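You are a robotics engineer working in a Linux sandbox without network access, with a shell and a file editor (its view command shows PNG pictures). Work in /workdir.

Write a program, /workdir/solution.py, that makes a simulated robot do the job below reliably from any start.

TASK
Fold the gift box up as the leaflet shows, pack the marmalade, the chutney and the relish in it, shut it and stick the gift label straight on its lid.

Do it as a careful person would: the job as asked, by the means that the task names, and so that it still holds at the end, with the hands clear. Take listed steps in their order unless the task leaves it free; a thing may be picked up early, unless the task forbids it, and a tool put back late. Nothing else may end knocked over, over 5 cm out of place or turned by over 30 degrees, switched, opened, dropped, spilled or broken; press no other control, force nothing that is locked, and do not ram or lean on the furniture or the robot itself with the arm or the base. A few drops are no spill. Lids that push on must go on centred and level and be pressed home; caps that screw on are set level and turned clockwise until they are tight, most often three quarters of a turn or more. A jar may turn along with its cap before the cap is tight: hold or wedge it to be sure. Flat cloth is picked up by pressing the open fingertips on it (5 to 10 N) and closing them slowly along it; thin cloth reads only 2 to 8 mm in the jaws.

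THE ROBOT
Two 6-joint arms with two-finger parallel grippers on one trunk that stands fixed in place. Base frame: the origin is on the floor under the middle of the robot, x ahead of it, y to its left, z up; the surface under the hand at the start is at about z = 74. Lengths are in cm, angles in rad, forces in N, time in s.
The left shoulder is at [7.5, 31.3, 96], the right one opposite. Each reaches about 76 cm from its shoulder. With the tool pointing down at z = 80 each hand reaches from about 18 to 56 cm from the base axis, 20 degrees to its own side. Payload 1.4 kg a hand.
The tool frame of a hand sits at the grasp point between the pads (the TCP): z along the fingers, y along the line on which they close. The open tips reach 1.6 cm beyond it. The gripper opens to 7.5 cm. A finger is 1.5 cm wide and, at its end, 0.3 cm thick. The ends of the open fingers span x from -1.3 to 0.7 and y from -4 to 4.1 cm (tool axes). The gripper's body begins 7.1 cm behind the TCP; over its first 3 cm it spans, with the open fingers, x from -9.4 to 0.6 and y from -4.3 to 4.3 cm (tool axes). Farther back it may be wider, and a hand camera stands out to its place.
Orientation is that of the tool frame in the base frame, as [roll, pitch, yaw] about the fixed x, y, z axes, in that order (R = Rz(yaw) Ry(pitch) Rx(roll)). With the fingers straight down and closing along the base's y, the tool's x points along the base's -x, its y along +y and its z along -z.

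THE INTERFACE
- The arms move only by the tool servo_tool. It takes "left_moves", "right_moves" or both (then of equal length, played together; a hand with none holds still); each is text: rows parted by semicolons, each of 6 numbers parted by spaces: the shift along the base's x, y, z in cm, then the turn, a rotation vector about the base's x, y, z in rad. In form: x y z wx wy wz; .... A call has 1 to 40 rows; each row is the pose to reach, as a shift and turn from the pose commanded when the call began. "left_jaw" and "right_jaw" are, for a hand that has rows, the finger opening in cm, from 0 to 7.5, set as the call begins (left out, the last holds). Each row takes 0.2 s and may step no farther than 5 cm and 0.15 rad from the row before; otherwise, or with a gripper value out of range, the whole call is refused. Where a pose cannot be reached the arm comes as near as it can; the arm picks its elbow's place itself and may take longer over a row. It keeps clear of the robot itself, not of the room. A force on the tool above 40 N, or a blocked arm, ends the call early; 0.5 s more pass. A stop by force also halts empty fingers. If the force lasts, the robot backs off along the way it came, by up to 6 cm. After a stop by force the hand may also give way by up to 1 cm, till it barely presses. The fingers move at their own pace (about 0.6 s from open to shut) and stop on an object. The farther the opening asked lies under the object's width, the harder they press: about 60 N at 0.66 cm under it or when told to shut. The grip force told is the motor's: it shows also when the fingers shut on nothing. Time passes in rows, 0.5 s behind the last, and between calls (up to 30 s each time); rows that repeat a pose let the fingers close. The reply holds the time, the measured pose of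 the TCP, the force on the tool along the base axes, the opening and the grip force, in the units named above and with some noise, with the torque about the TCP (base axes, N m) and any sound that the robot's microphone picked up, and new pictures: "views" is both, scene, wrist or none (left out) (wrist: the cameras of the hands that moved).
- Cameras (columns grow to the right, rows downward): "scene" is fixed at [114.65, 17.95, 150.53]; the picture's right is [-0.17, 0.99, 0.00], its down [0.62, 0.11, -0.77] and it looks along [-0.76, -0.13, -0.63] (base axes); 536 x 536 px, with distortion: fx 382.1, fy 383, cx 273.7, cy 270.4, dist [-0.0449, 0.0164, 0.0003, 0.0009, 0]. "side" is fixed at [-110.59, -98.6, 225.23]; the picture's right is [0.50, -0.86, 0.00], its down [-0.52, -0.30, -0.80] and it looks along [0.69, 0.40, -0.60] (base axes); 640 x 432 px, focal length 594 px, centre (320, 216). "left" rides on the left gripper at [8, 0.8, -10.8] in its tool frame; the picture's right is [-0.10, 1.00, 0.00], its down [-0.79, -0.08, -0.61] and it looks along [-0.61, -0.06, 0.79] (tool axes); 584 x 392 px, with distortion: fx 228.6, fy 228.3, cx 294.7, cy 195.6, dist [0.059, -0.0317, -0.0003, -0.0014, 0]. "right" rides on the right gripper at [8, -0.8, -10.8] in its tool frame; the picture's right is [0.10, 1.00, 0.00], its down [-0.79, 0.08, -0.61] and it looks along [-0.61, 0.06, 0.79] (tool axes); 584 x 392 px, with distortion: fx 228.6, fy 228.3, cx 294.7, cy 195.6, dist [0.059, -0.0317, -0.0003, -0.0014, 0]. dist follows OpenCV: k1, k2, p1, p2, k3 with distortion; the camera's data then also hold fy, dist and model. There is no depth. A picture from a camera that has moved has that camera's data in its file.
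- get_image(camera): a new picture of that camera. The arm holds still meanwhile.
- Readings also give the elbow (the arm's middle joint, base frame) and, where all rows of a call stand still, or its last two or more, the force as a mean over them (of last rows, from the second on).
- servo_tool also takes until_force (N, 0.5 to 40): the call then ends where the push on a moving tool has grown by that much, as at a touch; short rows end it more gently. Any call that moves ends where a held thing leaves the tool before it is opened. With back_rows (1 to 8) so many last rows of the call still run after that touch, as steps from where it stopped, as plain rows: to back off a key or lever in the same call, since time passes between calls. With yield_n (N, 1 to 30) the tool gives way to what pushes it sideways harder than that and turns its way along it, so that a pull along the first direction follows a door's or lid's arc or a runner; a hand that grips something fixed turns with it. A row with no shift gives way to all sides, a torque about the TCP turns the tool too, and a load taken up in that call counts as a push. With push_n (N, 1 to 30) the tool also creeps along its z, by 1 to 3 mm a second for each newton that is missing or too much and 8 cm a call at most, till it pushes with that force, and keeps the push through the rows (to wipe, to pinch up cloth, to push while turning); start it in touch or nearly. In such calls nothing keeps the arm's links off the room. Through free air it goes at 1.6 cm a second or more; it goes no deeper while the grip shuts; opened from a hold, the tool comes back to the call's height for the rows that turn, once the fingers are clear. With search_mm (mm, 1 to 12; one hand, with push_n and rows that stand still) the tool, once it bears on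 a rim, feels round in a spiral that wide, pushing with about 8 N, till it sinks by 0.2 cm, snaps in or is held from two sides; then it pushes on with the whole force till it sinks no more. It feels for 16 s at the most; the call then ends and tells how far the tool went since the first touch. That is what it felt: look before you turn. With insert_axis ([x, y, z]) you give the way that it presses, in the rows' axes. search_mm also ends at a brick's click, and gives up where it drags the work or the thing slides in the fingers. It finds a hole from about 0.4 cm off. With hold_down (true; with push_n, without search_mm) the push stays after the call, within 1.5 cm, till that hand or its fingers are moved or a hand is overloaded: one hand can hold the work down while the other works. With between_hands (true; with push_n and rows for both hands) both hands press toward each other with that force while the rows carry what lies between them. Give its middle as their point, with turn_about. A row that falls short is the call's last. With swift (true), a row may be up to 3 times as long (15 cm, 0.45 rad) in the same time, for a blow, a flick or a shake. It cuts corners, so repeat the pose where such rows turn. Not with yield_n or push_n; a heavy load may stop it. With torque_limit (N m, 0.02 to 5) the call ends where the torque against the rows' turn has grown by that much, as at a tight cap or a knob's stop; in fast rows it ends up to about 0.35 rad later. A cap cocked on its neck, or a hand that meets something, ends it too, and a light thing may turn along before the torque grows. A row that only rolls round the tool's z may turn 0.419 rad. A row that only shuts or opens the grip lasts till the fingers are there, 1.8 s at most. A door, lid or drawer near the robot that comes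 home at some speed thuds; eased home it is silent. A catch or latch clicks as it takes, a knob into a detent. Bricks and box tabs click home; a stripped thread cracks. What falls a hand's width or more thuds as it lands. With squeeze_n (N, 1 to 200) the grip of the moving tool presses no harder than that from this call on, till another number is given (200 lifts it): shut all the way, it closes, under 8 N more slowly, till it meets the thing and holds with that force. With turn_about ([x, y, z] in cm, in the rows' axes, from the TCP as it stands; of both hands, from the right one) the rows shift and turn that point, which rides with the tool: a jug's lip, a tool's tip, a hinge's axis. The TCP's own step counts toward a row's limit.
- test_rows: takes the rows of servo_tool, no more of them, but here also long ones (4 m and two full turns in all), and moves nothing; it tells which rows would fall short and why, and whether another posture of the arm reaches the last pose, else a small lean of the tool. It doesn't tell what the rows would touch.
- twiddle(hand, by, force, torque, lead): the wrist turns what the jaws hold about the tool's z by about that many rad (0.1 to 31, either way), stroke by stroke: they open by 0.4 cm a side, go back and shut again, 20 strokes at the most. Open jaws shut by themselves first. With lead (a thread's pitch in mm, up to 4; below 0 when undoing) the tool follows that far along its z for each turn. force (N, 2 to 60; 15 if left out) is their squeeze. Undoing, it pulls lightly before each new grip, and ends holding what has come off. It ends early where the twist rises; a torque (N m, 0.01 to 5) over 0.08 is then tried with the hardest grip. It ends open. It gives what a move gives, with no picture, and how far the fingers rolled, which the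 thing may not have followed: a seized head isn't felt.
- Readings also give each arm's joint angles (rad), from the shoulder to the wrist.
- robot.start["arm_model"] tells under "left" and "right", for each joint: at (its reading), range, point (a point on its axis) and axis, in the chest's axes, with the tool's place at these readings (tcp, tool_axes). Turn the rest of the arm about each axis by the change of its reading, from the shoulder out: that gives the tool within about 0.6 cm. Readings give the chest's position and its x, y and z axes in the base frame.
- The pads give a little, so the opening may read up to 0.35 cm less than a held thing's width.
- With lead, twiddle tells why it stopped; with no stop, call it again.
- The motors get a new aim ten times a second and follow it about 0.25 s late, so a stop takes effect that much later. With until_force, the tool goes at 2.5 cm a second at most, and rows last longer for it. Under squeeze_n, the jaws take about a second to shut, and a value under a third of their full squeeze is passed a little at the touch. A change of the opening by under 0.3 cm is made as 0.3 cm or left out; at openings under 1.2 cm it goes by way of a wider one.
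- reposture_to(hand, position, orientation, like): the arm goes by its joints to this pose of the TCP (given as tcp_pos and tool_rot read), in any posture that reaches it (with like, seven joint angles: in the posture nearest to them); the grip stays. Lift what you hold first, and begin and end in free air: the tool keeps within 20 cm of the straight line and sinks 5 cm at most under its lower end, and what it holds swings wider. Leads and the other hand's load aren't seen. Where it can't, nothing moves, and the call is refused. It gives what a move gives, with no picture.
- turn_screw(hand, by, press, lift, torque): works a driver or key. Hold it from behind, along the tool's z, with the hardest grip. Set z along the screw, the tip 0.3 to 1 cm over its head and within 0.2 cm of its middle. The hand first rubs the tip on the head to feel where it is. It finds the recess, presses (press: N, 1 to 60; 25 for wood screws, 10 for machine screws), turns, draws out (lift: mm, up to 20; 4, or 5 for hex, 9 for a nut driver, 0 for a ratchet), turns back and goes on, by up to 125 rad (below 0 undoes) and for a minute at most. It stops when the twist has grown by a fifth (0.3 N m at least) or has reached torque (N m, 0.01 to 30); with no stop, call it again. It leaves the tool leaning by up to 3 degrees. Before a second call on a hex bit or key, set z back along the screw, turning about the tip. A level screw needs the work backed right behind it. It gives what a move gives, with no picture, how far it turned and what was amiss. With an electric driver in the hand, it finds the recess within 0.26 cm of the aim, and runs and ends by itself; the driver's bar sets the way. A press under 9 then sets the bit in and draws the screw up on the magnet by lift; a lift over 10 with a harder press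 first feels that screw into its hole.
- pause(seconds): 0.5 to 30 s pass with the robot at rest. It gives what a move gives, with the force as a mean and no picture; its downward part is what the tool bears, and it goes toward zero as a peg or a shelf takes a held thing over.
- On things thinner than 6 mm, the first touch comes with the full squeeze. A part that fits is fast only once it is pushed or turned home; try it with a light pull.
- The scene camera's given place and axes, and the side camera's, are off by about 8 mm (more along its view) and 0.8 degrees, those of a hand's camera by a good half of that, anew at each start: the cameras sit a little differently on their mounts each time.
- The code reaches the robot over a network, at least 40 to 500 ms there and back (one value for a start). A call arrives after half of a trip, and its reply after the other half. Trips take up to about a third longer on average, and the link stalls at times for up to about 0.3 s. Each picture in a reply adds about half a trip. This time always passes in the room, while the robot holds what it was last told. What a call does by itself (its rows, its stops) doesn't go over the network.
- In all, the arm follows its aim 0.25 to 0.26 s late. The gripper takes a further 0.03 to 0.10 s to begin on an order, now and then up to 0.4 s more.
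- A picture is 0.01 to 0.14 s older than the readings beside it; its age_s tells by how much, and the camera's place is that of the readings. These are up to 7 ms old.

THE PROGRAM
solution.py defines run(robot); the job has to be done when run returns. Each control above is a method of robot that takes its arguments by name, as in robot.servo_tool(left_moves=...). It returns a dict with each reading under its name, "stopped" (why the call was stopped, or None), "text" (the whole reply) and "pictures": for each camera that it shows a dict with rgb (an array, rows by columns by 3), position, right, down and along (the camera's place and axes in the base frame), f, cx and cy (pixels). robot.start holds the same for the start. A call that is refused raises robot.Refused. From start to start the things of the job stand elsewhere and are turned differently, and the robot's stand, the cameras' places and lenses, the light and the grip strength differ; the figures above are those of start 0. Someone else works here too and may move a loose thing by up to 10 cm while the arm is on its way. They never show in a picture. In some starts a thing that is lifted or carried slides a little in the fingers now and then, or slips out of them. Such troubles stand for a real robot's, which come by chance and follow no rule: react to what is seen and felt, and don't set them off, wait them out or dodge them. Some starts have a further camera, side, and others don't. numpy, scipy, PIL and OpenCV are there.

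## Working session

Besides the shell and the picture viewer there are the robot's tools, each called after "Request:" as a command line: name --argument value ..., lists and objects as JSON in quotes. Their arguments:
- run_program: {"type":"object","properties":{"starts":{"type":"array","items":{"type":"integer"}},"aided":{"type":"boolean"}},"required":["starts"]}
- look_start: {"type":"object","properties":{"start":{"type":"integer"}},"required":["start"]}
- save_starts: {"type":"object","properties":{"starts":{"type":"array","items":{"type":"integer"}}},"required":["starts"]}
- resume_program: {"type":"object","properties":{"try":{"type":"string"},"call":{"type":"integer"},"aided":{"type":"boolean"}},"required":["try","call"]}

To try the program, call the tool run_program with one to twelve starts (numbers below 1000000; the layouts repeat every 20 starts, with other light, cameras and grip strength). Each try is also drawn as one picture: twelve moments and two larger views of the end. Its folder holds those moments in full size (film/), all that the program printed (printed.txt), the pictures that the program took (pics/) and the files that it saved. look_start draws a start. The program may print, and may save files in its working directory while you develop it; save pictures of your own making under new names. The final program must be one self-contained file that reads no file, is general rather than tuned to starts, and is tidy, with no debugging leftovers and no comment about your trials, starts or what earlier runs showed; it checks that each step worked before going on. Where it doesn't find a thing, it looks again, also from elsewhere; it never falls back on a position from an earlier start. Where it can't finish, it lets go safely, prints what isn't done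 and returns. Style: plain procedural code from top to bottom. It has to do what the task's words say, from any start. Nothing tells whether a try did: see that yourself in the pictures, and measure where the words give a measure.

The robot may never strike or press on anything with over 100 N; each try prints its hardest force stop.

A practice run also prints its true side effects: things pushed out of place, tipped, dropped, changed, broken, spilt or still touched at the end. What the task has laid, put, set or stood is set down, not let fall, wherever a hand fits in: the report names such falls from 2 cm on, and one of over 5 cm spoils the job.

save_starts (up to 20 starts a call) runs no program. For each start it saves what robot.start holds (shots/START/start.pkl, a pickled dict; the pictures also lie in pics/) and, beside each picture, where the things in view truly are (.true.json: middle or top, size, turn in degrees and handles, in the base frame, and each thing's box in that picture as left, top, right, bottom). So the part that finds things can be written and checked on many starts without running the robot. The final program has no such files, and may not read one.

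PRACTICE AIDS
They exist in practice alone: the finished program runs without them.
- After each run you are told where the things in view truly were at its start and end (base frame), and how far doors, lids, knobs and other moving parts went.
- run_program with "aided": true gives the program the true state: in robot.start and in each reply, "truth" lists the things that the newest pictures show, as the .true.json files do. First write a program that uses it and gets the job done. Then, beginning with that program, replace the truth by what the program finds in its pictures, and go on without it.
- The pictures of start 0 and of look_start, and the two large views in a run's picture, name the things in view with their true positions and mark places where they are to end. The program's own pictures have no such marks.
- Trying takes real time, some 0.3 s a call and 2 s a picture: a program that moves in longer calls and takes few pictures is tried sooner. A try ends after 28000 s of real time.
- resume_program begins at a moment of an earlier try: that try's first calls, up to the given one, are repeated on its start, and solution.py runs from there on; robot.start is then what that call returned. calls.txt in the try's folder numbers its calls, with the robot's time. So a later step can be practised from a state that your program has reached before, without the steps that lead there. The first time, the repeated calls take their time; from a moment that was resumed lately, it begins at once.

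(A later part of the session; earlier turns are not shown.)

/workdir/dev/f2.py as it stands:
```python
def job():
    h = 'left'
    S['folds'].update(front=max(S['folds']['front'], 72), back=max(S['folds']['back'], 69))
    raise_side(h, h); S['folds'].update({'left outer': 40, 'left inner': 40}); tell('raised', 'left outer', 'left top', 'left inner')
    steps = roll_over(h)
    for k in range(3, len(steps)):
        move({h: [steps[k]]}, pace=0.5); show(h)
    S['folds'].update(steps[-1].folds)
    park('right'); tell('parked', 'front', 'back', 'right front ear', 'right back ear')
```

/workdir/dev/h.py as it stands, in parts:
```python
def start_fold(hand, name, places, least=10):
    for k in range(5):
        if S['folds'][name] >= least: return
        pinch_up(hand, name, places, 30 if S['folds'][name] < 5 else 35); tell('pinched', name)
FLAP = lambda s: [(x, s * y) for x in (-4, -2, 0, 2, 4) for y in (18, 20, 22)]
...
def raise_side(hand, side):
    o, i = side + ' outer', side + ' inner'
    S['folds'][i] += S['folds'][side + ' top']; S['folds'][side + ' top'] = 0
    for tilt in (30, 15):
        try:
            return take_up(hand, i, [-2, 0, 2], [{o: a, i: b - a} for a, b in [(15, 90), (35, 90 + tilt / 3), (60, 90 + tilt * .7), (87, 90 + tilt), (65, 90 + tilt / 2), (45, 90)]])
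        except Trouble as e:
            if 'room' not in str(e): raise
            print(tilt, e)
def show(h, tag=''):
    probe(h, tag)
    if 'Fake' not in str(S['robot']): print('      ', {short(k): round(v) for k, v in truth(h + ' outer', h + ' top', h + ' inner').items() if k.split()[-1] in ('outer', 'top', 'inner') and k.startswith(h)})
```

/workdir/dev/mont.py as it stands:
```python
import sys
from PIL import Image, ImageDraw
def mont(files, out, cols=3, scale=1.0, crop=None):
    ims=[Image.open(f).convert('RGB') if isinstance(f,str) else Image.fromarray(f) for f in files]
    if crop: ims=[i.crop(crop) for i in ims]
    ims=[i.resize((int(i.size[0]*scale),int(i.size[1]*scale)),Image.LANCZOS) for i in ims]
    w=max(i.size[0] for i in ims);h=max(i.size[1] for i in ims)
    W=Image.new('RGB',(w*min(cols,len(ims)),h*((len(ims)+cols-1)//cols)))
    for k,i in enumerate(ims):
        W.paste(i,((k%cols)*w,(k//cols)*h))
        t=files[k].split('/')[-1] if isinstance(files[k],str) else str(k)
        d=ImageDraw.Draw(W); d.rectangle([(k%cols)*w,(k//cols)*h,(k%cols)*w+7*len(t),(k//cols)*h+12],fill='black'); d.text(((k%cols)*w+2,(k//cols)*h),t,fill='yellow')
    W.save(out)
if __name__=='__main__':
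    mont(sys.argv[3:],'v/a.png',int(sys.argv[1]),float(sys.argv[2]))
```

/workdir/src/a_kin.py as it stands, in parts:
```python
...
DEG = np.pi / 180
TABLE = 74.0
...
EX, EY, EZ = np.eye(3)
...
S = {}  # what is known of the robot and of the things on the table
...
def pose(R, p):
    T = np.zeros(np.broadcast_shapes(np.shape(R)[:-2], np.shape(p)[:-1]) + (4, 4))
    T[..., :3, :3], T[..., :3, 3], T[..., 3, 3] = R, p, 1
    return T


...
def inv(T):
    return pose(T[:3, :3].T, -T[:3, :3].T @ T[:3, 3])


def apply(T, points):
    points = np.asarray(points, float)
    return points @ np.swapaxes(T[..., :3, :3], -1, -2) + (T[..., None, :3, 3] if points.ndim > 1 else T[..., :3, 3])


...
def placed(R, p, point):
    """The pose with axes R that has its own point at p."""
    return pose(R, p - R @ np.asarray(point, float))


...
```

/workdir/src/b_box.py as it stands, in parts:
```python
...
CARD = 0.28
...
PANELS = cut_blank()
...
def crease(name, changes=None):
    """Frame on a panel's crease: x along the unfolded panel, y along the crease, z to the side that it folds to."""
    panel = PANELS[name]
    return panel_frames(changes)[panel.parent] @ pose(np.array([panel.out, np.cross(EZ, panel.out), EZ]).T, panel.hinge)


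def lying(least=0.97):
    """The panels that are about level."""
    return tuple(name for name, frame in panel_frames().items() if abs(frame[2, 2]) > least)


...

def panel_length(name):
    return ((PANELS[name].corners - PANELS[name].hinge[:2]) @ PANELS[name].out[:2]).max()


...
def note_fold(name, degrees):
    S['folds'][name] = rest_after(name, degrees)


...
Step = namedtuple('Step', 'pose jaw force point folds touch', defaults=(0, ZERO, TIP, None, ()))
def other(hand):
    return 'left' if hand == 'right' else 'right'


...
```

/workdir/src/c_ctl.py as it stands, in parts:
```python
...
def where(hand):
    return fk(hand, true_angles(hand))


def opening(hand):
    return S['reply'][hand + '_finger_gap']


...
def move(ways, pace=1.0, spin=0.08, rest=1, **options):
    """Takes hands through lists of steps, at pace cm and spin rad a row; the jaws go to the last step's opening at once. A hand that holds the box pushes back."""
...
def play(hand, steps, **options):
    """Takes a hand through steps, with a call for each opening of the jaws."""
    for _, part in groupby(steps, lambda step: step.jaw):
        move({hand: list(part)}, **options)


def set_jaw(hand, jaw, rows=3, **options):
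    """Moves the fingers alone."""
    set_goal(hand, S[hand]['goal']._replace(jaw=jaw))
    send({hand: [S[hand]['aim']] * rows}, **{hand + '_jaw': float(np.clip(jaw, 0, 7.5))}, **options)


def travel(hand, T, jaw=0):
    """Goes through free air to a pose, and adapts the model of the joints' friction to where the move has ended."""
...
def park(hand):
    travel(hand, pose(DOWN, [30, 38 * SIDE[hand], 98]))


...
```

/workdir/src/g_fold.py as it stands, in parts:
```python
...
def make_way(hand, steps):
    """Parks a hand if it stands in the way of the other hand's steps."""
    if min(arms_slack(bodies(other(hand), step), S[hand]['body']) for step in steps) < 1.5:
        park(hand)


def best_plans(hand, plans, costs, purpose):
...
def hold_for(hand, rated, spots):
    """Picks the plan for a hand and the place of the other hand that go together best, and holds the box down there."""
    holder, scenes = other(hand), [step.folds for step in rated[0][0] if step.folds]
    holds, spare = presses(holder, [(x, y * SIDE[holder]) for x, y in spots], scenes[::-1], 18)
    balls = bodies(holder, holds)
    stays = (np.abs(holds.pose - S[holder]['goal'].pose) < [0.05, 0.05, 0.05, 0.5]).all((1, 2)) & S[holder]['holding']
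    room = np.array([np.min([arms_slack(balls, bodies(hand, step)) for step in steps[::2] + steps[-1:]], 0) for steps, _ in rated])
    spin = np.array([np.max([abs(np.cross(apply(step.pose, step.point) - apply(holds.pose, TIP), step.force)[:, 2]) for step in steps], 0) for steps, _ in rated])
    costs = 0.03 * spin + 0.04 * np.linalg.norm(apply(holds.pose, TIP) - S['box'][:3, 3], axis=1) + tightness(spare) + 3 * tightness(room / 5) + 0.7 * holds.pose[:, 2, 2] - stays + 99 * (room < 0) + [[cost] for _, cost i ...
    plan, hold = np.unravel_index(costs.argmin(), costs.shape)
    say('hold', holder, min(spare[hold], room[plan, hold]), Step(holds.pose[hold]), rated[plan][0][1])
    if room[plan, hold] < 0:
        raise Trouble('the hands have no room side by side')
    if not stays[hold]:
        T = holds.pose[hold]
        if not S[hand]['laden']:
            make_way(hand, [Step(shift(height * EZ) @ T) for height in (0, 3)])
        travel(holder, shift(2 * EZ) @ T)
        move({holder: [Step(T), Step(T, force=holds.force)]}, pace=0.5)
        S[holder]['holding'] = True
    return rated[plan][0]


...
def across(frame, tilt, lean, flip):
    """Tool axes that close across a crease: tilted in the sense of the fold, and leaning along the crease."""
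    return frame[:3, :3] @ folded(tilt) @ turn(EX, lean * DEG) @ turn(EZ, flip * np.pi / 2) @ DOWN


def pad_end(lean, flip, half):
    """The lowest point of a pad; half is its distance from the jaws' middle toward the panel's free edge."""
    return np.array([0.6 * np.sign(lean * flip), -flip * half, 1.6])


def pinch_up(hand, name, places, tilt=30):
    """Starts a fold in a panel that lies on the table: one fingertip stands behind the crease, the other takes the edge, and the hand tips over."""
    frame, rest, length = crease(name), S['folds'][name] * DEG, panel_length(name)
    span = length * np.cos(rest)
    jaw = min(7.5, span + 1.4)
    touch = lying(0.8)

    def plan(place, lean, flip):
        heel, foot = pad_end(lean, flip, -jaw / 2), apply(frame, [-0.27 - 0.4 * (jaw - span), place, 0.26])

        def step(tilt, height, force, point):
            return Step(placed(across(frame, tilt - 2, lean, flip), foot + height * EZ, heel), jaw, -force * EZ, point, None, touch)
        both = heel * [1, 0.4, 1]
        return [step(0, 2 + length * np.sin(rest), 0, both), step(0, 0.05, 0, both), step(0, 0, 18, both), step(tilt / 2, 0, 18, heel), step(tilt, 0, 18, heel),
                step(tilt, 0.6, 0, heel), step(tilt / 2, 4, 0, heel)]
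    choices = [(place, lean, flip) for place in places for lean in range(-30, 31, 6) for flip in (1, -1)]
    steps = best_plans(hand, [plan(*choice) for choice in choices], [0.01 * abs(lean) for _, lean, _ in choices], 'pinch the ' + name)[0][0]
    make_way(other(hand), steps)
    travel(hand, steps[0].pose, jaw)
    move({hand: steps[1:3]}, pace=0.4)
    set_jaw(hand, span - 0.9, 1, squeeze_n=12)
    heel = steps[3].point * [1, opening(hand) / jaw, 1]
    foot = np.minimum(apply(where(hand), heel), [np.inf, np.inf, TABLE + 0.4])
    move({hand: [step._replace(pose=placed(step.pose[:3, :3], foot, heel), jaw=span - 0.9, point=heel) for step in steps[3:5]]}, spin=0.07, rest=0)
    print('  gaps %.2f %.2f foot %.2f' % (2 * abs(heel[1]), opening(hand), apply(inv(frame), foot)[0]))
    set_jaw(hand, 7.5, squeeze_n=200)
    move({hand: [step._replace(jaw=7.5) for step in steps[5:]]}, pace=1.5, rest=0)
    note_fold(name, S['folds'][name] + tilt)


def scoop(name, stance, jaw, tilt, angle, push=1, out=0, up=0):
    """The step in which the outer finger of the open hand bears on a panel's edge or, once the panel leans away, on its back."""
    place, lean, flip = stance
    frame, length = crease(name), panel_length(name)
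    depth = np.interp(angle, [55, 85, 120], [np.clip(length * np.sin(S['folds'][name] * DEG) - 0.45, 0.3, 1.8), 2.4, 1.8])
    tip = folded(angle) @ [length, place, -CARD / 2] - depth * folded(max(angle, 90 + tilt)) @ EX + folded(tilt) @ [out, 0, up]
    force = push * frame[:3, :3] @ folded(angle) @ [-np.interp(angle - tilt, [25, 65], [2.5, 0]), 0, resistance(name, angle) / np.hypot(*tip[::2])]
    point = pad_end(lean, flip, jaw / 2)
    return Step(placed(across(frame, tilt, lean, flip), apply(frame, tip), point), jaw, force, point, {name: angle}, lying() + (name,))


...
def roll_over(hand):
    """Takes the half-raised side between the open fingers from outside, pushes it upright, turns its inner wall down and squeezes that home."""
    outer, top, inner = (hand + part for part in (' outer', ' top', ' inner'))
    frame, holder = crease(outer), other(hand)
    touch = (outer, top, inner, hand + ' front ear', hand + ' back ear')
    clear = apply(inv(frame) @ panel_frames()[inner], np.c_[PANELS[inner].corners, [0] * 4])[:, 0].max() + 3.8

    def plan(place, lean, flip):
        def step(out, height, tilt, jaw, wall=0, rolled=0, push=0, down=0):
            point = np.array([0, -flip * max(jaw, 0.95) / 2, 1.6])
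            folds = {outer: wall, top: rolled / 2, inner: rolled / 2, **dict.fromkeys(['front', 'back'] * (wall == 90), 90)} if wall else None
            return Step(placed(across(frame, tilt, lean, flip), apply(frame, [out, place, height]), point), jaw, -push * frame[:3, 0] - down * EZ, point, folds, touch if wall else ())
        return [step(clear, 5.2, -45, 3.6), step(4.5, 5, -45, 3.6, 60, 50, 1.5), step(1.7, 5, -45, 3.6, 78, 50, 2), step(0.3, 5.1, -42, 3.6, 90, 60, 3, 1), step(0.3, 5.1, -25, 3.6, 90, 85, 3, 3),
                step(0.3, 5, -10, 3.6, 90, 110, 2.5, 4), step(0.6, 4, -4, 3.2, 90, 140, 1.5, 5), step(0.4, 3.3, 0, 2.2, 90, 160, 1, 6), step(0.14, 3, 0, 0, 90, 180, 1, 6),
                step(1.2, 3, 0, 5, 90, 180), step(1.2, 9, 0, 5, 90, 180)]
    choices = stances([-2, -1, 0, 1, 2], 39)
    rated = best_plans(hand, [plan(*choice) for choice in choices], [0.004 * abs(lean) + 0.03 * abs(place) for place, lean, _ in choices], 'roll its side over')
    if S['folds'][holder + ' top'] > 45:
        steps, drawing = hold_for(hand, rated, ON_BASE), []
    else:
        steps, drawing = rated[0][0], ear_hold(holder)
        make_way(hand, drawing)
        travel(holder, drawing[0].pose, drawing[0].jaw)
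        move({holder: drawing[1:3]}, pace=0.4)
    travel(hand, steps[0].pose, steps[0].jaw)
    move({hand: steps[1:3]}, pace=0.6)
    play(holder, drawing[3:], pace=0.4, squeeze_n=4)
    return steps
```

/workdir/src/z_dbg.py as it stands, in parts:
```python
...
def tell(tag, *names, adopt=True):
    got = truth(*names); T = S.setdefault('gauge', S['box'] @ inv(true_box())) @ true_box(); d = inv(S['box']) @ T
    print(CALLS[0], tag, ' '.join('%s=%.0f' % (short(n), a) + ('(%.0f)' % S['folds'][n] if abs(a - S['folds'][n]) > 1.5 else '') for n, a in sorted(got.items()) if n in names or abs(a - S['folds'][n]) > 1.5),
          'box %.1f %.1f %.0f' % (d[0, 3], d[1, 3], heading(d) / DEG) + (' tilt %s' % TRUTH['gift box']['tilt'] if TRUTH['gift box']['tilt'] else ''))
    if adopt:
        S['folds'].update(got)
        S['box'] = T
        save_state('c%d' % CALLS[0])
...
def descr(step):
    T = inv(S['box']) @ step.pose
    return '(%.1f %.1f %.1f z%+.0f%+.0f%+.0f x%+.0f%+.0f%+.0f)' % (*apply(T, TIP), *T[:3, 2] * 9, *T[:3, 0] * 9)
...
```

View /workdir/v/a.png

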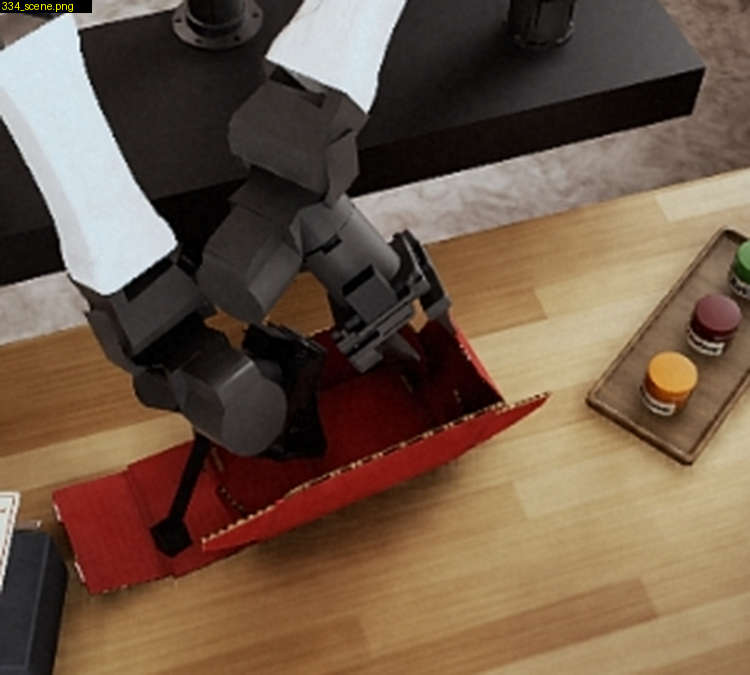

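```bash
cd /workdir && sed -i 's/for step in steps\[::2\] + steps\[-1:\]\], 0) for steps, _ in rated/for step in steps], 0) for steps, _ in rated/' src/g_fold.py && ./go dev/f2.py 055_start9/c261 off | cut -c1-90
```

```text
  raise the left inner l 0.76 (0.6 21.5 0.9 z+3-1-8 x-8-0-3) (0.6 16.4 4.3 z+3+0-8 x-8-0-3
  hold r -1.49 (3.6 -4.4 0.4 z+5+4-7 x+0-8-4) (2.6 21.5 0.9 z+3-1-8 x-8-0-3)
30 the hands have no room side by side
  raise the left inner l 0.72 (-1.4 21.5 0.8 z+2-1-9 x-9-0-2) (-1.4 16.4 4.1 z+2+0-9 x-9-0
  hold r 0.45 (0.0 -0.8 0.4 z+0+6-7 x+4-6-6) (0.5 21.5 1.0 z+5-1-7 x-8-1-5)
  grip 0
  roll its side over l 0.66 (0.0 13.0 6.4 z+6-5-5 x-7-4-4) (0.0 8.3 5.5 z+6-1-7 x-7-1-6) (
  hold the walls up r 1.59 (0.3 -10.4 6.4 z+0+2-9 x-0+9+2) (0.1 -9.5 5.8 z+1+2-9 x-0+9+2) 
```

Request:
resume_program --try "055_start9" --call 261 --aided true

```text
start 9: the program ran to its end; ended at 811 s after 65 calls; force stops 0; side effects: none; picture: runs/062_start9/film.png
truly, at the start (base frame, cm): gift box middle [35.3, 2.1, 74.1], turned -79.0 degrees; marmalade middle [43.5, 27.5, 76.7], turned 24.0 degrees; gift box inside top [35.7, 2.2, 74.3], turned -79.0 degrees; chutney middle [39.0, 34.4, 76.7], turned 33.0 degrees; relish middle [34.5, 41.2, 76.7], turned 42.0 degrees; gift label middle [41.8, -32.0, 81.5], turned -110.0 degrees; gift box front wall middle [26.6, 0.3, 74.1], turned to 0.0 degrees (shut 90.0, open 0.0); gift box right front ear middle [29.1, -11.4, 74.1], turned to -0.0 degrees (shut 90.0, open 0.0); gift box right outer wall middle [37.9, -10.8, 74.1], turned to -0.0 degrees (shut 90.0, open 0.0); gift box left front ear middle [24.3, 12.1, 74.1], turned to -0.0 degrees (shut 90.0, open 0.0); gift box right wall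 top middle [38.6, -14.3, 74.1], turned to 0.0 degrees (shut 90.0, open 0.0); gift box left inner wall middle [31.3, 21.9, 74.1], turned to 0.0 degrees (shut 90.0, open 0.0); gift box left outer wall middle [32.7, 14.9, 74.1], turned to -0.0 degrees (shut 90.0, open 0.0); gift box back wall middle [44.0, 3.8, 74.1], turned to -0.0 degrees (shut 90.0, open 0.0); gift box left wall top middle [32.0, 18.4, 74.1], turned to 0.0 degrees (shut 90.0, open 0.0); gift box right inner wall middle [39.3, -17.7, 74.1], turned to 0.0 degrees (shut 90.0, open 0.0)
truly, at the end (base frame, cm): gift box middle [38.6, -2.3, 74.1], turned -84.0 degrees; marmalade middle [43.5, 27.5, 76.7], turned 24.0 degrees; gift box inside top [39.0, -2.3, 74.3], turned -84.0 degrees; chutney middle [39.0, 34.4, 76.7], turned 33.0 degrees; relish middle [34.5, 41.2, 76.7], turned 42.0 degrees; gift label middle [41.8, -32.0, 81.5], turned -110.0 degrees; gift box left inner wall middle [37.4, 8.9, 81.4], turned to 75.8 degrees (shut 90.0, open 0.0); gift box left front ear middle [33.4, 7.0, 77.8], turned to 80.4 degrees (shut 90.0, open 0.0); gift box left wall top middle [37.1, 11.6, 79.5], turned to 24.0 degrees (shut 90.0, open 0.0); gift box left outer wall middle [37.3, 9.5, 76.7], turned to 51.0 degrees (shut 90.0, open 0.0); gift box left back ear middle [41.9, 8.1, 77.9], turned to 78.1 degrees (shut 90.0, open 0.0); gift box left lid wing middle [46.9, 9.8, 85.5], turned to -1.4 degrees (shut 90.0, open 0.0); gift box front wall middle [32.2, -3.1, 77.3], turned to 74.5 degrees (shut 90.0, open 0.0); gift box back wall middle [45.4, -1.6, 77.2], turned to 69.2 degrees (shut 90.0, open 0.0); gift box lid middle [48.1, -1.3, 85.5], turned to 4.2 degrees (shut 90.0, open 0.0); gift box tuck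 flap middle [50.8, -1.0, 93.4], turned to -7.9 degrees (shut 90.0, open 0.0)
truly, parts that move: gift box front wall turns from 90 (shut) to 0 (open) degrees: 0 at the start, 0 to 74.5 on the way, 74.5 at the end; gift box right front ear turns from 90 (shut) to 0 (open) degrees: -0 at the start, -0 to 78.9 on the way, 76.2 at the end; gift box right outer wall turns from 90 (shut) to 0 (open) degrees: -0 at the start, -0 to -0 on the way, 0 at the end; gift box left front ear turns from 90 (shut) to 0 (open) degrees: -0 at the start, -0 to 90 on the way, 80.4 at the end; gift box right wall top turns from 90 (shut) to 0 (open) degrees: 0 at the start, 0 to 0.4 on the way, 0.4 at the end; gift box left inner wall turns from 90 (shut) to 0 (open) degrees: 0 at the start, 0 to 133.9 on the way, 75.8 at the end; gift box left outer wall turns from 90 (shut) to 0 (open) degrees: -0 at the start, -0 to 90.6 on the way, 51 at the end; gift box back wall turns from 90 (shut) to 0 (open) degrees: -0 at the start, -0 to 69.5 on the way, 69.2 at the end
  hold r -1.49
30 the hands have no room side by side
  grip 0.2
277 raised back=67(69) li=45(40) lo=39 lt=-0 box 0.2 0.1 0
    301  at [ 0.54 10.22  5.92] lag [-0.54 -0.1  -0.68] rot [ 1.  1. -1.] F [-3.  8.  2.] gap 3.52 1.7
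       {'li': 77, 'lt': 5, 'lo': 90}
    303  at [ 0.54 10.14  5.77] lag [-0.54 -0.02 -0.53] rot [ 0.  1. -0.] F [-1.  6.  2.] gap 3.52 1.6
       {'li': 97, 'lt': 9, 'lo': 90}
    305  at [ 0.52 10.04  5.47] lag [-0.52  0.08 -0.33] rot [ 0.  1. -0.] F [-1.  8.  4.] gap 3.52 1.5
       {'li': 114, 'lt': 10, 'lo': 90}
    307  at [ 0.2  10.16  4.16] lag [-0.2   0.26 -0.02] rot [1. 1. 0.] F [0. 4. 4.] gap 3.04 1.0
       {'li': 134, 'lt': 11, 'lo': 90}
!! stopped 309 stopped in row 3 (left hand): the held thing left the tool; the commanded pose i
    312  at [-0.07  9.99  3.42] lag [0.07 0.23 0.02] rot [-0. -0.  0.] F [0. 3. 5.] gap 2.18 2.3
       {'li': 133, 'lt': 28, 'lo': 90}
    314  at [-0.02 10.09  2.94] lag [ 0.02 -0.13  0.2 ] rot [ 0. -0. -0.] F [1. 0. 8.] gap 0.84 59.5
       {'li': 125, 'lt': 54, 'lo': 90}
    316  at [-0.11 10.5   3.17] lag [ 0.11  0.52 -0.03] rot [ 1. -1.  0.] F [-1.  3. -2.] gap 4.96 0.3
       {'li': 107, 'lt': 35, 'lo': 89}
    318  at [-0.04 11.14  8.99] lag [ 0.04 -0.12  0.15] rot [-0. -0.  0.] F [ 1.  1. -3.] gap 4.96 0.0
       {'li': 80, 'lt': 27, 'lo': 86}
326 parked back=69(90) front=74(90) li=76(90) lo=51(90) lt=24(90) lw=-1(2) lid=4(6) box 0.0 0.1 -0
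```

```bash
cd /workdir && grep -h -A1 "gaps" runs/04[5-9]*/printed.txt runs/05*/printed.txt | grep -v '^--' | paste - - | cut -c1-130 | head -30
```

```text
  gaps 6.96 6.36 foot -0.20	104 pinched back=51(54) front=9 box -0.1 0.0 0
  gaps 7.10 6.08 foot -0.43	111 pinched front=13(17) box 0.2 -0.1 0
  gaps 7.06 5.60 foot -0.25	36 pinched front=2(7) box 0.1 -0.0 0
  gaps 7.32 5.60 foot -0.38	43 pinched front=7 box 0.1 -0.0 0
  gaps 7.14 6.08 foot -0.25	50 pinched front=15 box 0.2 0.0 1
  gaps 5.82 5.56 foot 0.18	58 pinched tuck=7 box 0.1 -0.0 -0
  gaps 5.68 5.54 foot 0.25	66 pinched tuck=15 box 0.0 0.0 0
  gaps 6.34 6.08 foot 0.29	73 pinched li=7 box -0.0 -0.1 0
  gaps 5.22 5.12 foot 1.24	80 pinched li=6(15) box 0.1 -0.9 1
  gaps 5.20 5.14 foot 1.12	87 pinched li=6(14) box 0.1 -0.7 0
  gaps 5.20 5.12 foot 1.08	94 pinched li=6(14) box -0.0 -0.6 1
  gaps 5.20 5.12 foot 1.13	101 pinched li=6(14) box -0.1 -0.8 1
  gaps 7.08 6.52 foot -0.44	109 pinched ri=4(7) box 0.1 -0.0 0
  gaps 7.10 6.52 foot -0.49	116 pinched ri=9 box -0.0 -0.1 -0
  gaps 7.14 6.40 foot -0.61	123 pinched ri=12(16) box -0.0 -0.1 0
  gaps 7.06 5.52 foot -0.43	74 pinched li=2(7) box -0.0 -0.1 0
  gaps 7.16 5.98 foot -0.48	82 pinched li=10 box 0.1 -0.3 0
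  gaps 7.08 6.28 foot -0.53	90 pinched li=16 box 0.0 0.0 0
  gaps 7.20 5.34 foot -0.66	99 pinched ri=-0(7) box 0.1 0.1 0
  gaps 7.12 6.24 foot -0.63	107 pinched ri=8 box 0.0 0.3 0
  gaps 7.16 5.16 foot -0.56	115 pinched ri=10(15) box -0.2 -0.2 1
  gaps 7.36 6.54 foot -0.83	123 pinched ri=16 box 0.0 0.3 0
```

```bash
cd /workdir && python3 - <<'E'
s=open('src/g_fold.py').read()
a=s.index("def pinch_up"); b=s.index("def scoop(name")
s=s[:a]+'''def pinch_up(hand, name, places, tilt=36):
    """Starts a fold in a panel that lies on the table: one fingertip slides up to the edge, the other stands behind the crease, and the hand tips over."""
    frame, rest, length = crease(name), S['folds'][name] * DEG, panel_length(name)
    span = length * np.cos(rest)
    jaw = min(7.5, span + 1)
    touch = lying(0.8)

    def plan(place, lean, flip):
        heel, toe = pad_end(lean, flip, -jaw / 2), pad_end(lean, flip, jaw / 2)

        def step(point, out, height, tilt, down=0, push=0):
            return Step(placed(across(frame, tilt, lean, flip), apply(frame, [out, place, height - CARD / 2]), point), jaw, frame[:3, :3] @ [-push, 0, -down], point, None, touch)
        behind = span - 0.3 - jaw
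        return [step(toe, span + 0.9, 2 + length * np.sin(rest), -7), step(toe, span + 0.9, 0, -7), step(toe, span + 0.9, 0, -7, 2.5), step(toe, span - 0.3, 0, -7, 2.5, 2.5),
                step(heel, behind, CARD, -2.5, 15), step(heel, behind, 0.4, tilt / 2, 15), step(heel, behind, 0.4, tilt, 15), step(heel, behind, 1, tilt), step(heel, behind, 4.4, tilt / 2)]
    choices = [(place, lean, flip) for place in places for lean in range(-30, 31, 6) for flip in (1, -1)]
    steps = best_plans(hand, [plan(*choice) for choice in choices], [0.01 * abs(lean) for _, lean, _ in choices], 'pinch the ' + name)[0][0]
    make_way(other(hand), steps)
    travel(hand, steps[0].pose, jaw)
    move({hand: steps[1:4]}, pace=0.3)
    toe, heel = steps[3].point, steps[4].point
    print('  toe', apply(inv(frame) @ where(hand), toe) - [span, 0, -.14], end='')
    stand = placed(steps[4].pose[:3, :3], [*apply(where(hand), toe)[:2], TABLE], toe)
    move({hand: [Step(stand, jaw, -2.5 * EZ, toe), Step(stand, jaw, -18 * EZ, (5 * heel + toe) / 6)]}, pace=0.3)
    set_jaw(hand, span - 0.9, 1, squeeze_n=12)
    heel = heel * [1, opening(hand) / jaw, 1]
    foot = np.minimum(apply(where(hand), heel), [np.inf, np.inf, TABLE + 0.4])
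    move({hand: [step._replace(pose=placed(step.pose[:3, :3], foot, heel), jaw=span - 0.9, point=heel) for step in steps[5:7]]}, spin=0.07, rest=0)
    print('  gaps %.2f %.2f foot %.2f' % (2 * abs(heel[1]), opening(hand), apply(inv(frame), foot)[0]), descr(steps[4]))
    set_jaw(hand, 7.5, squeeze_n=200)
    move({hand: [step._replace(jaw=7.5) for step in steps[7:]]}, pace=1.5, rest=0)
    note_fold(name, S['folds'][name] + tilt)


'''+s[b:]
s=s.replace("{name: angle}, lying() + (name,))","{name: angle}, lying() + leaf(name))")
open('src/g_fold.py','w').write(s)
s=open('src/b_box.py').read()
s=s.replace('''def panel_length(name):
    return ((PANELS[name].corners -''','''def leaf(name):
    """The panels that fold as one at a crease: the narrow top of a side takes the inner wall along."""
    return name, name.replace('top', 'inner')


def panel_length(name):
    return ((PANELS[leaf(name)[1]].corners -''')
open('src/b_box.py','w').write(s)
s=open('dev/h.py').read()
s=s.replace("pinch_up(hand, name, places, 30 if S['folds'][name] < 5 else 35); tell('pinched', name)","pinch_up(hand, name, places); tell('pinched', *leaf(name))").replace("range(5)","range(3)").replace("least=10","least=9")
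s=s.replace("""    o, i = side + ' outer', side + ' inner'
    S['folds'][i] += S['folds'][side + ' top']; S['folds'][side + ' top'] = 0
""","""    o, i = side + ' outer', side + ' top'
""").replace("(30, 15)","(20, 10, 0)")
open('dev/h.py','w').write(s)
E
cat > dev/f3.py <<'E'
def job():
    start_fold('left', 'left top', [-1, 0, 1]); start_fold('right', 'right top', [-1, 0, 1])
    start_fold('left', 'front', [-6, -3, 3, 6]); start_fold('left', 'tuck', [-3, 0, 3, 5])
E
ls runs/027*/*.pkl; ./go dev/f3.py 027_start9/new off | cut -c1-130
```

```text
runs/027_start9/cal.pkl
runs/027_start9/log.pkl
runs/027_start9/new.pkl
runs/027_start9/s1.pkl
  pinch the left top l 0.30 (-0.0 20.4 0.5 z-0-1-9 x-9-0+0) (-0.0 19.1 0.1 z-0-0-9 x-9-0+0) (0.0 18.4 2.6 z+0+5-7 x-9-0-0)
  toe [-0.36 -0.   -0.  ]  gaps 6.50 5.97 foot 0.64 (-0.0 19.1 0.1 z-0-0-9 x-9-0+0)
  pinch the right top r -0.58 (0.4 -20.4 0.6 z-2+1-9 x-9-0+2) (0.4 -19.2 0.2 z-2+0-9 x-9-0+2) (0.4 -18.4 2.7 z-2-5-7 x-9+1+2)
    step 1 (0.4 -20.4 0.6 z-2+1-9 x-9-0+2) feeder#43 -0.58
    step 1 (0.4 -20.4 0.5 z-1+1-9 x-9-0+1) feeder#43 -1.01
    step 1 (-0.6 -20.4 0.6 z-2+1-9 x-9-0+2) feeder#43 -1.08
TROUBLE the right hand has no room to pinch the right top
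```

```bash
cd /workdir && sed -i 's/span + 0.9, \([^)]*\)-7/span + 0.7, \1-6/g; s/span - 0.3, 0, -7/span - 0.3, 0, -6/' src/g_fold.py && grep -n "span + 0.7" src/g_fold.py | cut -c1-220 && sed -i "s/'right top', \[-1, 0, 1\]/'right top', [-4.4, -1.2, 0, 1]/" dev/f3.py && ./go dev/f3.py 027_start9/new off | cut -c1-130 | grep -v gaps
```

```text
112:        return [step(toe, span + 0.9, 2 + length * np.sin(rest), -7), step(toe, span + 0.7, 0, -6), step(toe, span + 0.7, 0, -6, 2.5), step(toe, span - 0.3, 0, -6, 2.5, 2.5),
  pinch the left top l 0.30 (-0.0 20.2 0.4 z-0-1-9 x-9-0+0) (-0.0 19.1 0.1 z-0-0-9 x-9-0+0) (0.0 18.4 2.6 z+0+5-7 x-9-0-0)
  pinch the right top r -0.30 (0.4 -20.2 0.5 z-2+1-9 x-9-0+2) (0.4 -19.2 0.2 z-2+0-9 x-9-0+2) (0.4 -18.4 2.7 z-2-5-7 x-9+1+2)
  tight: step 1 of 9 feeder#43 -0.30
  pinch the front l 0.33 (-9.1 -3.6 0.5 z+1-1-9 x+0+9-1) (-8.1 -3.6 0.2 z+0-1-9 x+0+9-1) (-7.3 -3.6 2.6 z-5-1-7 x-1+9-1)
  pinch the tuck l -9.00 (26.2 -3.0 0.4 z-1-0-9 x-0-9+0) (25.2 -3.0 0.1 z-0-0-9 x-0-9+0) (24.6 -3.0 2.4 z+5+0-7 x-0-9-0)
    step 0 (26.5 4.5 2.7 z-1-4-8 x+1-8+4) limit[0.1 1.5 0.2 1.3 1.  1.9]#0 -1.95
    step 0 (26.5 2.5 2.7 z-1-4-8 x+1-8+4) limit[0.2 1.5 0.2 1.3 1.  2. ]#0 -2.89
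    step 0 (26.5 4.5 2.7 z-1-4-8 x+0-8+4) limit[0.1 1.5 0.2 1.4 1.1 1.9]#0 -3.66
TROUBLE the left hand has no room to pinch the tuck
```

Request:
resume_program --try "027_start9" --call 19 --aided true

```text
start 9: the program ran to its end; ended at 228 s after 69 calls; force stops 0; side effects: none; picture: runs/063_start9/film.png
truly, at the start (base frame, cm): gift box middle [35.3, 2.1, 74.1], turned -79.0 degrees; marmalade middle [43.5, 27.5, 76.7], turned 24.0 degrees; gift box inside top [35.7, 2.2, 74.3], turned -79.0 degrees; chutney middle [39.0, 34.4, 76.7], turned 33.0 degrees; relish middle [34.5, 41.2, 76.7], turned 42.0 degrees; gift label middle [41.8, -32.0, 81.5], turned -110.0 degrees; gift box front wall middle [26.6, 0.3, 74.1], turned to 0.0 degrees (shut 90.0, open 0.0); gift box right front ear middle [29.1, -11.4, 74.1], turned to -0.0 degrees (shut 90.0, open 0.0); gift box right outer wall middle [37.9, -10.8, 74.1], turned to -0.0 degrees (shut 90.0, open 0.0); gift box left front ear middle [24.3, 12.1, 74.1], turned to -0.0 degrees (shut 90.0, open 0.0); gift box right wall top middle [38.6, -14.3, 74.1], turned to 0.0 degrees (shut 90.0, open 0.0); gift box left inner wall middle [31.3, 21.9, 74.1], turned to 0.0 degrees (shut 90.0, open 0.0); gift box left outer wall middle [32.7, 14.9, 74.1], turned to -0.0 degrees (shut 90.0, open 0.0); gift box back wall middle [44.0, 3.8, 74.1], turned to -0.0 degrees (shut 90.0, open 0.0); gift box left wall top middle [32.0, 18.4, 74.1], turned to 0.0 degrees (shut 90.0, open 0.0); gift box right inner wall middle [39.3, -17.7, 74.1], turned to 0.0 degrees (shut 90.0, open 0.0)
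truly, at the end (base frame, cm): gift box middle [36.0, 4.0, 74.2], turned -78.0 degrees; marmalade middle [43.5, 27.5, 76.7], turned 24.0 degrees; gift box inside top [36.4, 4.1, 74.3], turned -78.0 degrees; chutney middle [39.0, 34.4, 76.7], turned 33.0 degrees; relish middle [34.5, 41.2, 76.7], turned 42.0 degrees; gift label middle [41.8, -32.0, 81.5], turned -110.0 degrees; gift box front wall middle [27.4, 2.2, 74.9], turned to 13.0 degrees (shut 90.0, open 0.0); gift box right front ear middle [30.0, -9.5, 74.9], turned to 0.0 degrees (shut 90.0, open 0.0); gift box right outer wall middle [38.7, -8.8, 74.2], turned to -0.0 degrees (shut 90.0, open 0.0); gift box right wall top middle [39.5, -12.3, 74.2], turned to 0.6 degrees (shut 90.0, open 0.0); gift box right inner wall middle [40.1, -15.4, 75.7], turned to 27.7 degrees (shut 90.0, open 0.0); gift box left front ear middle [25.0, 14.0, 74.9], turned to 0.1 degrees (shut 90.0, open 0.0); gift box back wall middle [44.7, 5.9, 74.2], turned to -0.0 degrees (shut 90.0, open 0.0); gift box right back ear middle [47.1, -5.9, 74.2], turned to 0.1 degrees (shut 90.0, open 0.0); gift box left outer wall middle [33.3, 16.9, 74.2], turned to -0.0 degrees (shut 90.0, open 0.0); gift box left wall top middle [32.5, 20.4, 74.2], turned to 0.0 degrees (shut 90.0, open 0.0)
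truly, parts that move: gift box front wall turns from 90 (shut) to 0 (open) degrees: 0 at the start, 0 to 36.1 on the way, 13 at the end; gift box right front ear turns from 90 (shut) to 0 (open) degrees: -0 at the start, -0 to -0 on the way, 0 at the end; gift box right outer wall turns from 90 (shut) to 0 (open) degrees: -0 at the start, -0.1 to -0 on the way, -0 at the end; gift box left front ear turns from 90 (shut) to 0 (open) degrees: -0 at the start, -0 to 0.1 on the way, 0.1 at the end; gift box right wall top turns from 90 (shut) to 0 (open) degrees: 0 at the start, -0.4 to 13.4 on the way, 0.6 at the end; gift box left inner wall turns from 90 (shut) to 0 (open) degrees: 0 at the start, 0 to 53.1 on the way, 22.2 at the end; gift box left outer wall turns from 90 (shut) to 0 (open) degrees: -0 at the start, -0.1 to -0 on the way, -0 at the end; gift box back wall turns from 90 (shut) to 0 (open) degrees: -0 at the start, -0 to -0 on the way, -0 at the end
  toe [0.23 0.11 0.22]  gaps 7.20 6.36 foot 0.12 (-0.0 19.1 0.1 z-0-0-9 x-9-0+0)
29 pinched li=11(0) lt=0(11) box 0.0 0.0 0
  toe [0.1  0.09 0.23]  gaps 6.56 6.20 foot 0.17 (-0.0 19.1 0.1 z-0-0-9 x-9-0+0)
38 pinched li=20(11) lt=0(11) box 0.0 0.0 -0
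  toe [0.45 0.93 0.21]  gaps 6.20 5.84 foot 0.69 (-1.0 19.1 0.1 z-0-0-9 x-9-0+0)
47 pinched li=22(20) lt=0(11) box 0.2 0.2 0
  pinch the right top r -0.17
  tight: step 1 of 9 feeder#43 -0.17
  toe [-0.48  1.1   0.13]  gaps 7.32 6.02 foot -0.73 (0.4 -19.2 0.2 z-2+0-9 x-9-0+2)
57 pinched ri=12(0) rt=-0(11) box 0.2 1.2 -0
  toe [-0.36  0.97  0.19]  gaps 7.40 6.08 foot -0.72 (1.0 -19.1 0.1 z+0+0-9 x-9+0+0)
66 pinched ri=20(12) rt=-0(11) box 0.1 1.3 0
  toe [0.24 0.93 0.19]  gaps 7.32 5.90 foot -0.05 (1.0 -19.1 0.1 z+0+0-9 x-9+0+0)
75 pinched ri=28(20) rt=1(11) box 0.0 0.1 0
  toe [0.61 6.24 0.61]  gaps 6.12 6.10 foot 0.84 (-8.1 -6.6 0.2 z+0-1-9 x+0+9-1)
88 pinched front=13(11) box 0.1 -0.3 1
  pinch the tuck l -9.00
  tight: step 0 of 9 limit[0.3 1.5 0.2 1.5 1.5 2.1]#0 -17.64
TROUBLE the left hand has no room to pinch the tuck
```

```bash
cd /workdir && python3 - <<'E'
s=open('src/g_fold.py').read()
a=s.index("        return [step(clear, 5.2"); b=s.index("    rated = best_plans(hand, [plan(*choice) for choice in choices], [0.004 * abs(lean) + 0.03")
s=s[:a]+"""        return [step(clear, 4.6, -45, 5), step(4, 4.5, -45, 5, 60, 70, 1.5), step(1.3, 4.5, -45, 5, 78, 70, 2), step(0.2, 4.5, -35, 5, 90, 80, 2, 1), step(0.14, 4.4, -22, 5, 90, 95, 1.5, 2),
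                step(0.14, 4.3, -8, 5, 90, 110, 1.5, 3), step(0.14, 3.6, -4, 3.6, 90, 135, 1.5, 5), step(0.14, 3.3, 0, 2, 90, 160, 1, 8), step(0.14, 3.3, 0, 0, 90, 180, 1, 8),
                step(1.2, 3.3, 0, 5, 90, 180), step(1.2, 9, 0, 5, 90, 180)]
    choices = [(-2.6, lean, flip) for lean in (45, -45) for flip in (1, -1)]
"""+s[b:]
s=s.replace("[:, 0].max() + 3.8","[:, 0].max() + 4.8")
open('src/g_fold.py','w').write(s)
E
cat > dev/f2.py <<'E'
def job():
    h = 'left'
    S['folds']['back'] = 69
    steps = roll_over(h)
    play(h, steps[3:8], pace=0.6); show(h)
    last = steps[7]
    for jaw, push in [(1.8, 12), (1.4, 14), (1.4, 20), (0, 20)]:
        T = last.pose.copy(); T[2, 3] = where(h)[2, 3]
        move({h: [last._replace(pose=T, jaw=jaw, force=-push * EZ, point=np.array([0, 0, -5.]))]}); show(h, str((jaw, push)))
    play(h, steps[9:]); show(h)
    S['folds'].update(steps[-1].folds)
    park('right'); tell('parked', 'front', 'back', 'right front ear', 'right back ear')
E
./go dev/f2.py 055_start9/c276 off | cut -c1-200
```

```text
  roll its side over l -0.76 (2.6 12.1 6.4 z+6-4-5 x-6-4-4) (2.6 7.5 4.8 z+6-1-6 x-6-1-6) (2.6 9.5 3.4 z+6+0-6 x-6-0-6)
    step 4 (2.6 7.6 5.5 z+6-2-6 x-6-2-6) lid#40 -0.76
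    step 8 (2.6 9.5 3.4 z+6+0-6 x+6-0+6) limit[ 0.9  0.6  2.3 -0.3  2.2 -2.3]#0 -5.52
    step 9 (2.6 8.5 3.4 z-6-0-6 x-6-0+6) limit[0.4 1.6 0.2 2.  1.2 0.4]#0 -14.39
TROUBLE the left hand has no room to roll its side over
```

```bash
cd /workdir && sed -i 's/choices = \[(-2.6, lean, flip) for lean in (45, -45)/choices = [(-2.4, lean, flip) for lean in (45, -45, 49, -49)/' src/g_fold.py && ./go dev/f2.py 055_start9/c276 off | cut -c1-200
```

```text
  roll its side over l 0.24 (2.4 12.1 6.4 z+7-4-4 x-6-5-5) (2.4 7.5 4.8 z+7-1-6 x-6-1-7) (2.4 9.5 3.4 z+7+0-6 x-6-0-7)
  hold the walls up r 1.59 (0.2 -10.4 6.4 z+0+2-9 x-0+9+2) (0.1 -9.5 5.9 z+1+2-9 x-0+9+2) (0.0 -9.5 5.1 z+2+2-9 x-0+9+2)
```

Request:
resume_program --try "055_start9" --call 276 --aided true

```text
start 9: the program ran to its end; ended at 809 s after 50 calls; force stops 0; side effects: none; picture: runs/064_start9/film.png
truly, at the start (base frame, cm): gift box middle [35.3, 2.1, 74.1], turned -79.0 degrees; marmalade middle [43.5, 27.5, 76.7], turned 24.0 degrees; gift box inside top [35.7, 2.2, 74.3], turned -79.0 degrees; chutney middle [39.0, 34.4, 76.7], turned 33.0 degrees; relish middle [34.5, 41.2, 76.7], turned 42.0 degrees; gift label middle [41.8, -32.0, 81.5], turned -110.0 degrees; gift box front wall middle [26.6, 0.3, 74.1], turned to 0.0 degrees (shut 90.0, open 0.0); gift box right front ear middle [29.1, -11.4, 74.1], turned to -0.0 degrees (shut 90.0, open 0.0); gift box right outer wall middle [37.9, -10.8, 74.1], turned to -0.0 degrees (shut 90.0, open 0.0); gift box left front ear middle [24.3, 12.1, 74.1], turned to -0.0 degrees (shut 90.0, open 0.0); gift box right wall top middle [38.6, -14.3, 74.1], turned to 0.0 degrees (shut 90.0, open 0.0); gift box left inner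 wall middle [31.3, 21.9, 74.1], turned to 0.0 degrees (shut 90.0, open 0.0); gift box left outer wall middle [32.7, 14.9, 74.1], turned to -0.0 degrees (shut 90.0, open 0.0); gift box back wall middle [44.0, 3.8, 74.1], turned to -0.0 degrees (shut 90.0, open 0.0); gift box left wall top middle [32.0, 18.4, 74.1], turned to 0.0 degrees (shut 90.0, open 0.0); gift box right inner wall middle [39.3, -17.7, 74.1], turned to 0.0 degrees (shut 90.0, open 0.0)
truly, at the end (base frame, cm): gift box middle [38.4, -2.6, 74.1], turned -84.0 degrees; marmalade middle [43.5, 27.5, 76.7], turned 24.0 degrees; gift box inside top [38.8, -2.5, 74.3], turned -84.0 degrees; chutney middle [39.0, 34.4, 76.7], turned 33.0 degrees; relish middle [34.5, 41.2, 76.7], turned 42.0 degrees; gift label middle [41.8, -32.0, 81.5], turned -110.0 degrees; gift box left inner wall middle [37.2, 8.5, 81.2], turned to 74.8 degrees (shut 90.0, open 0.0); gift box left back ear middle [41.8, 7.9, 77.9], turned to 78.1 degrees (shut 90.0, open 0.0); gift box left wall top middle [36.9, 11.3, 79.6], turned to 29.8 degrees (shut 90.0, open 0.0); gift box left outer wall middle [37.1, 9.3, 76.7], turned to 51.1 degrees (shut 90.0, open 0.0); gift box left front ear middle [33.3, 6.8, 77.8], turned to 80.4 degrees (shut 90.0, open 0.0); gift box left lid wing middle [46.6, 9.5, 85.5], turned to 1.3 degrees (shut 90.0, open 0.0); gift box back wall middle [45.2, -1.8, 77.2], turned to 69.3 degrees (shut 90.0, open 0.0); gift box lid middle [47.9, -1.5, 85.5], turned to 4.4 degrees (shut 90.0, open 0.0); gift box front wall middle [32.0, -3.3, 77.3], turned to 74.5 degrees (shut 90.0, open 0.0); gift box tuck flap middle [50.6, -1.2, 93.4], turned to -7.8 degrees (shut 90.0, open 0.0)
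truly, parts that move: gift box front wall turns from 90 (shut) to 0 (open) degrees: 0 at the start, 0 to 74.5 on the way, 74.5 at the end; gift box right front ear turns from 90 (shut) to 0 (open) degrees: -0 at the start, -0 to 77.4 on the way, 76 at the end; gift box right outer wall turns from 90 (shut) to 0 (open) degrees: -0 at the start, -0 to 5.3 on the way, 0.4 at the end; gift box left front ear turns from 90 (shut) to 0 (open) degrees: -0 at the start, -0 to 90.2 on the way, 80.4 at the end; gift box right wall top turns from 90 (shut) to 0 (open) degrees: 0 at the start, 0 to 0.4 on the way, 0.4 at the end; gift box left inner wall turns from 90 (shut) to 0 (open) degrees: 0 at the start, 0 to 132.7 on the way, 74.8 at the end; gift box left outer wall turns from 90 (shut) to 0 (open) degrees: -0 at the start, -0 to 90.5 on the way, 51.1 at the end; gift box back wall turns from 90 (shut) to 0 (open) degrees: -0 at the start, -0 to 69.3 on the way, 69.3 at the end
!! stopped 302 stopped in row 3 (left hand): the held thing left the tool; the commanded pose i
    305  at [ 2.41 10.03  3.47] lag [-0.01 -0.07 -0.03] rot [-0. -0. -0.] F [0. 3. 9.] gap 1.9 4.1
       {'li': 131, 'lo': 90, 'lt': 34}
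!! stopped 307 stopped in row 3 (left hand): the held thing left the tool; the commanded pose i
    310 (1.8, 12) at [-2.9   9.33  6.99] lag [ 0.32 -0.37  0.81] rot [-1. -1.  0.] F [ 4. -2. 11.] gap 1.78 0.5
       {'li': 124, 'lo': 90, 'lt': 45}
    312 (1.4, 14) at [-2.98  9.36  6.95] lag [ 0.4  -0.4  -0.04] rot [-1. -1.  0.] F [ 2.  0. 21.] gap 1.44 2.7
       {'li': 124, 'lo': 90, 'lt': 50}
    314 (1.4, 20) at [-3.16  9.62  6.65] lag [ 0.58 -0.66  0.22] rot [-2. -2.  0.] F [-0.  0. 26.] gap 1.42 1.7
       {'li': 123, 'lo': 90, 'lt': 50}
    316 (0, 20) at [-3.17  9.83  6.45] lag [ 0.59 -0.87  0.09] rot [-2. -2.  0.] F [-2.  6. 28.] gap 0.84 56.0
       {'li': 122, 'lo': 90, 'lt': 57}
    318  at [ 2.23 11.01  9.1 ] lag [0.17 0.01 0.04] rot [-1.  0.  0.] F [ 0.  1. -2.] gap 4.98 0.2
       {'li': 79, 'lo': 78, 'lt': 31}
326 parked back=69(90) front=74(90) li=75(90) lo=51(90) lt=30(90) lid=4(6) box -0.1 -0.2 -0
```

```bash
cd /workdir && ls runs/064*/pics/*.png | tail -12 | xargs -n1 basename | tr '\n' ' '; ls runs/064*/film; python3 -c "
import sys; sys.path.insert(0,'dev')
from mont import mont
import glob
fs=sorted(glob.glob('runs/060*/film/*'))
print(fs[-3:])
from PIL import Image
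print(Image.open('runs/060_start9/film.png').size)
"
```

```text
331_scene.png 362_scene.png 367_scene.png 369_scene.png 371_scene.png 373_scene.png 375_scene.png 379_scene.png 380_left.png 381_right.png 382_side.png 00_739s.png
01_739s.png
02_778s.png
03_791s.png
04_796s.png
05_797s.png
06_797s.png
07_798s.png
08_799s.png
09_802s.png
10_808s.png
11_809s.png
['runs/060_start9/film/09_795s.png', 'runs/060_start9/film/10_795s.png', 'runs/060_start9/film/11_798s.png']
(1280, 1000)
```

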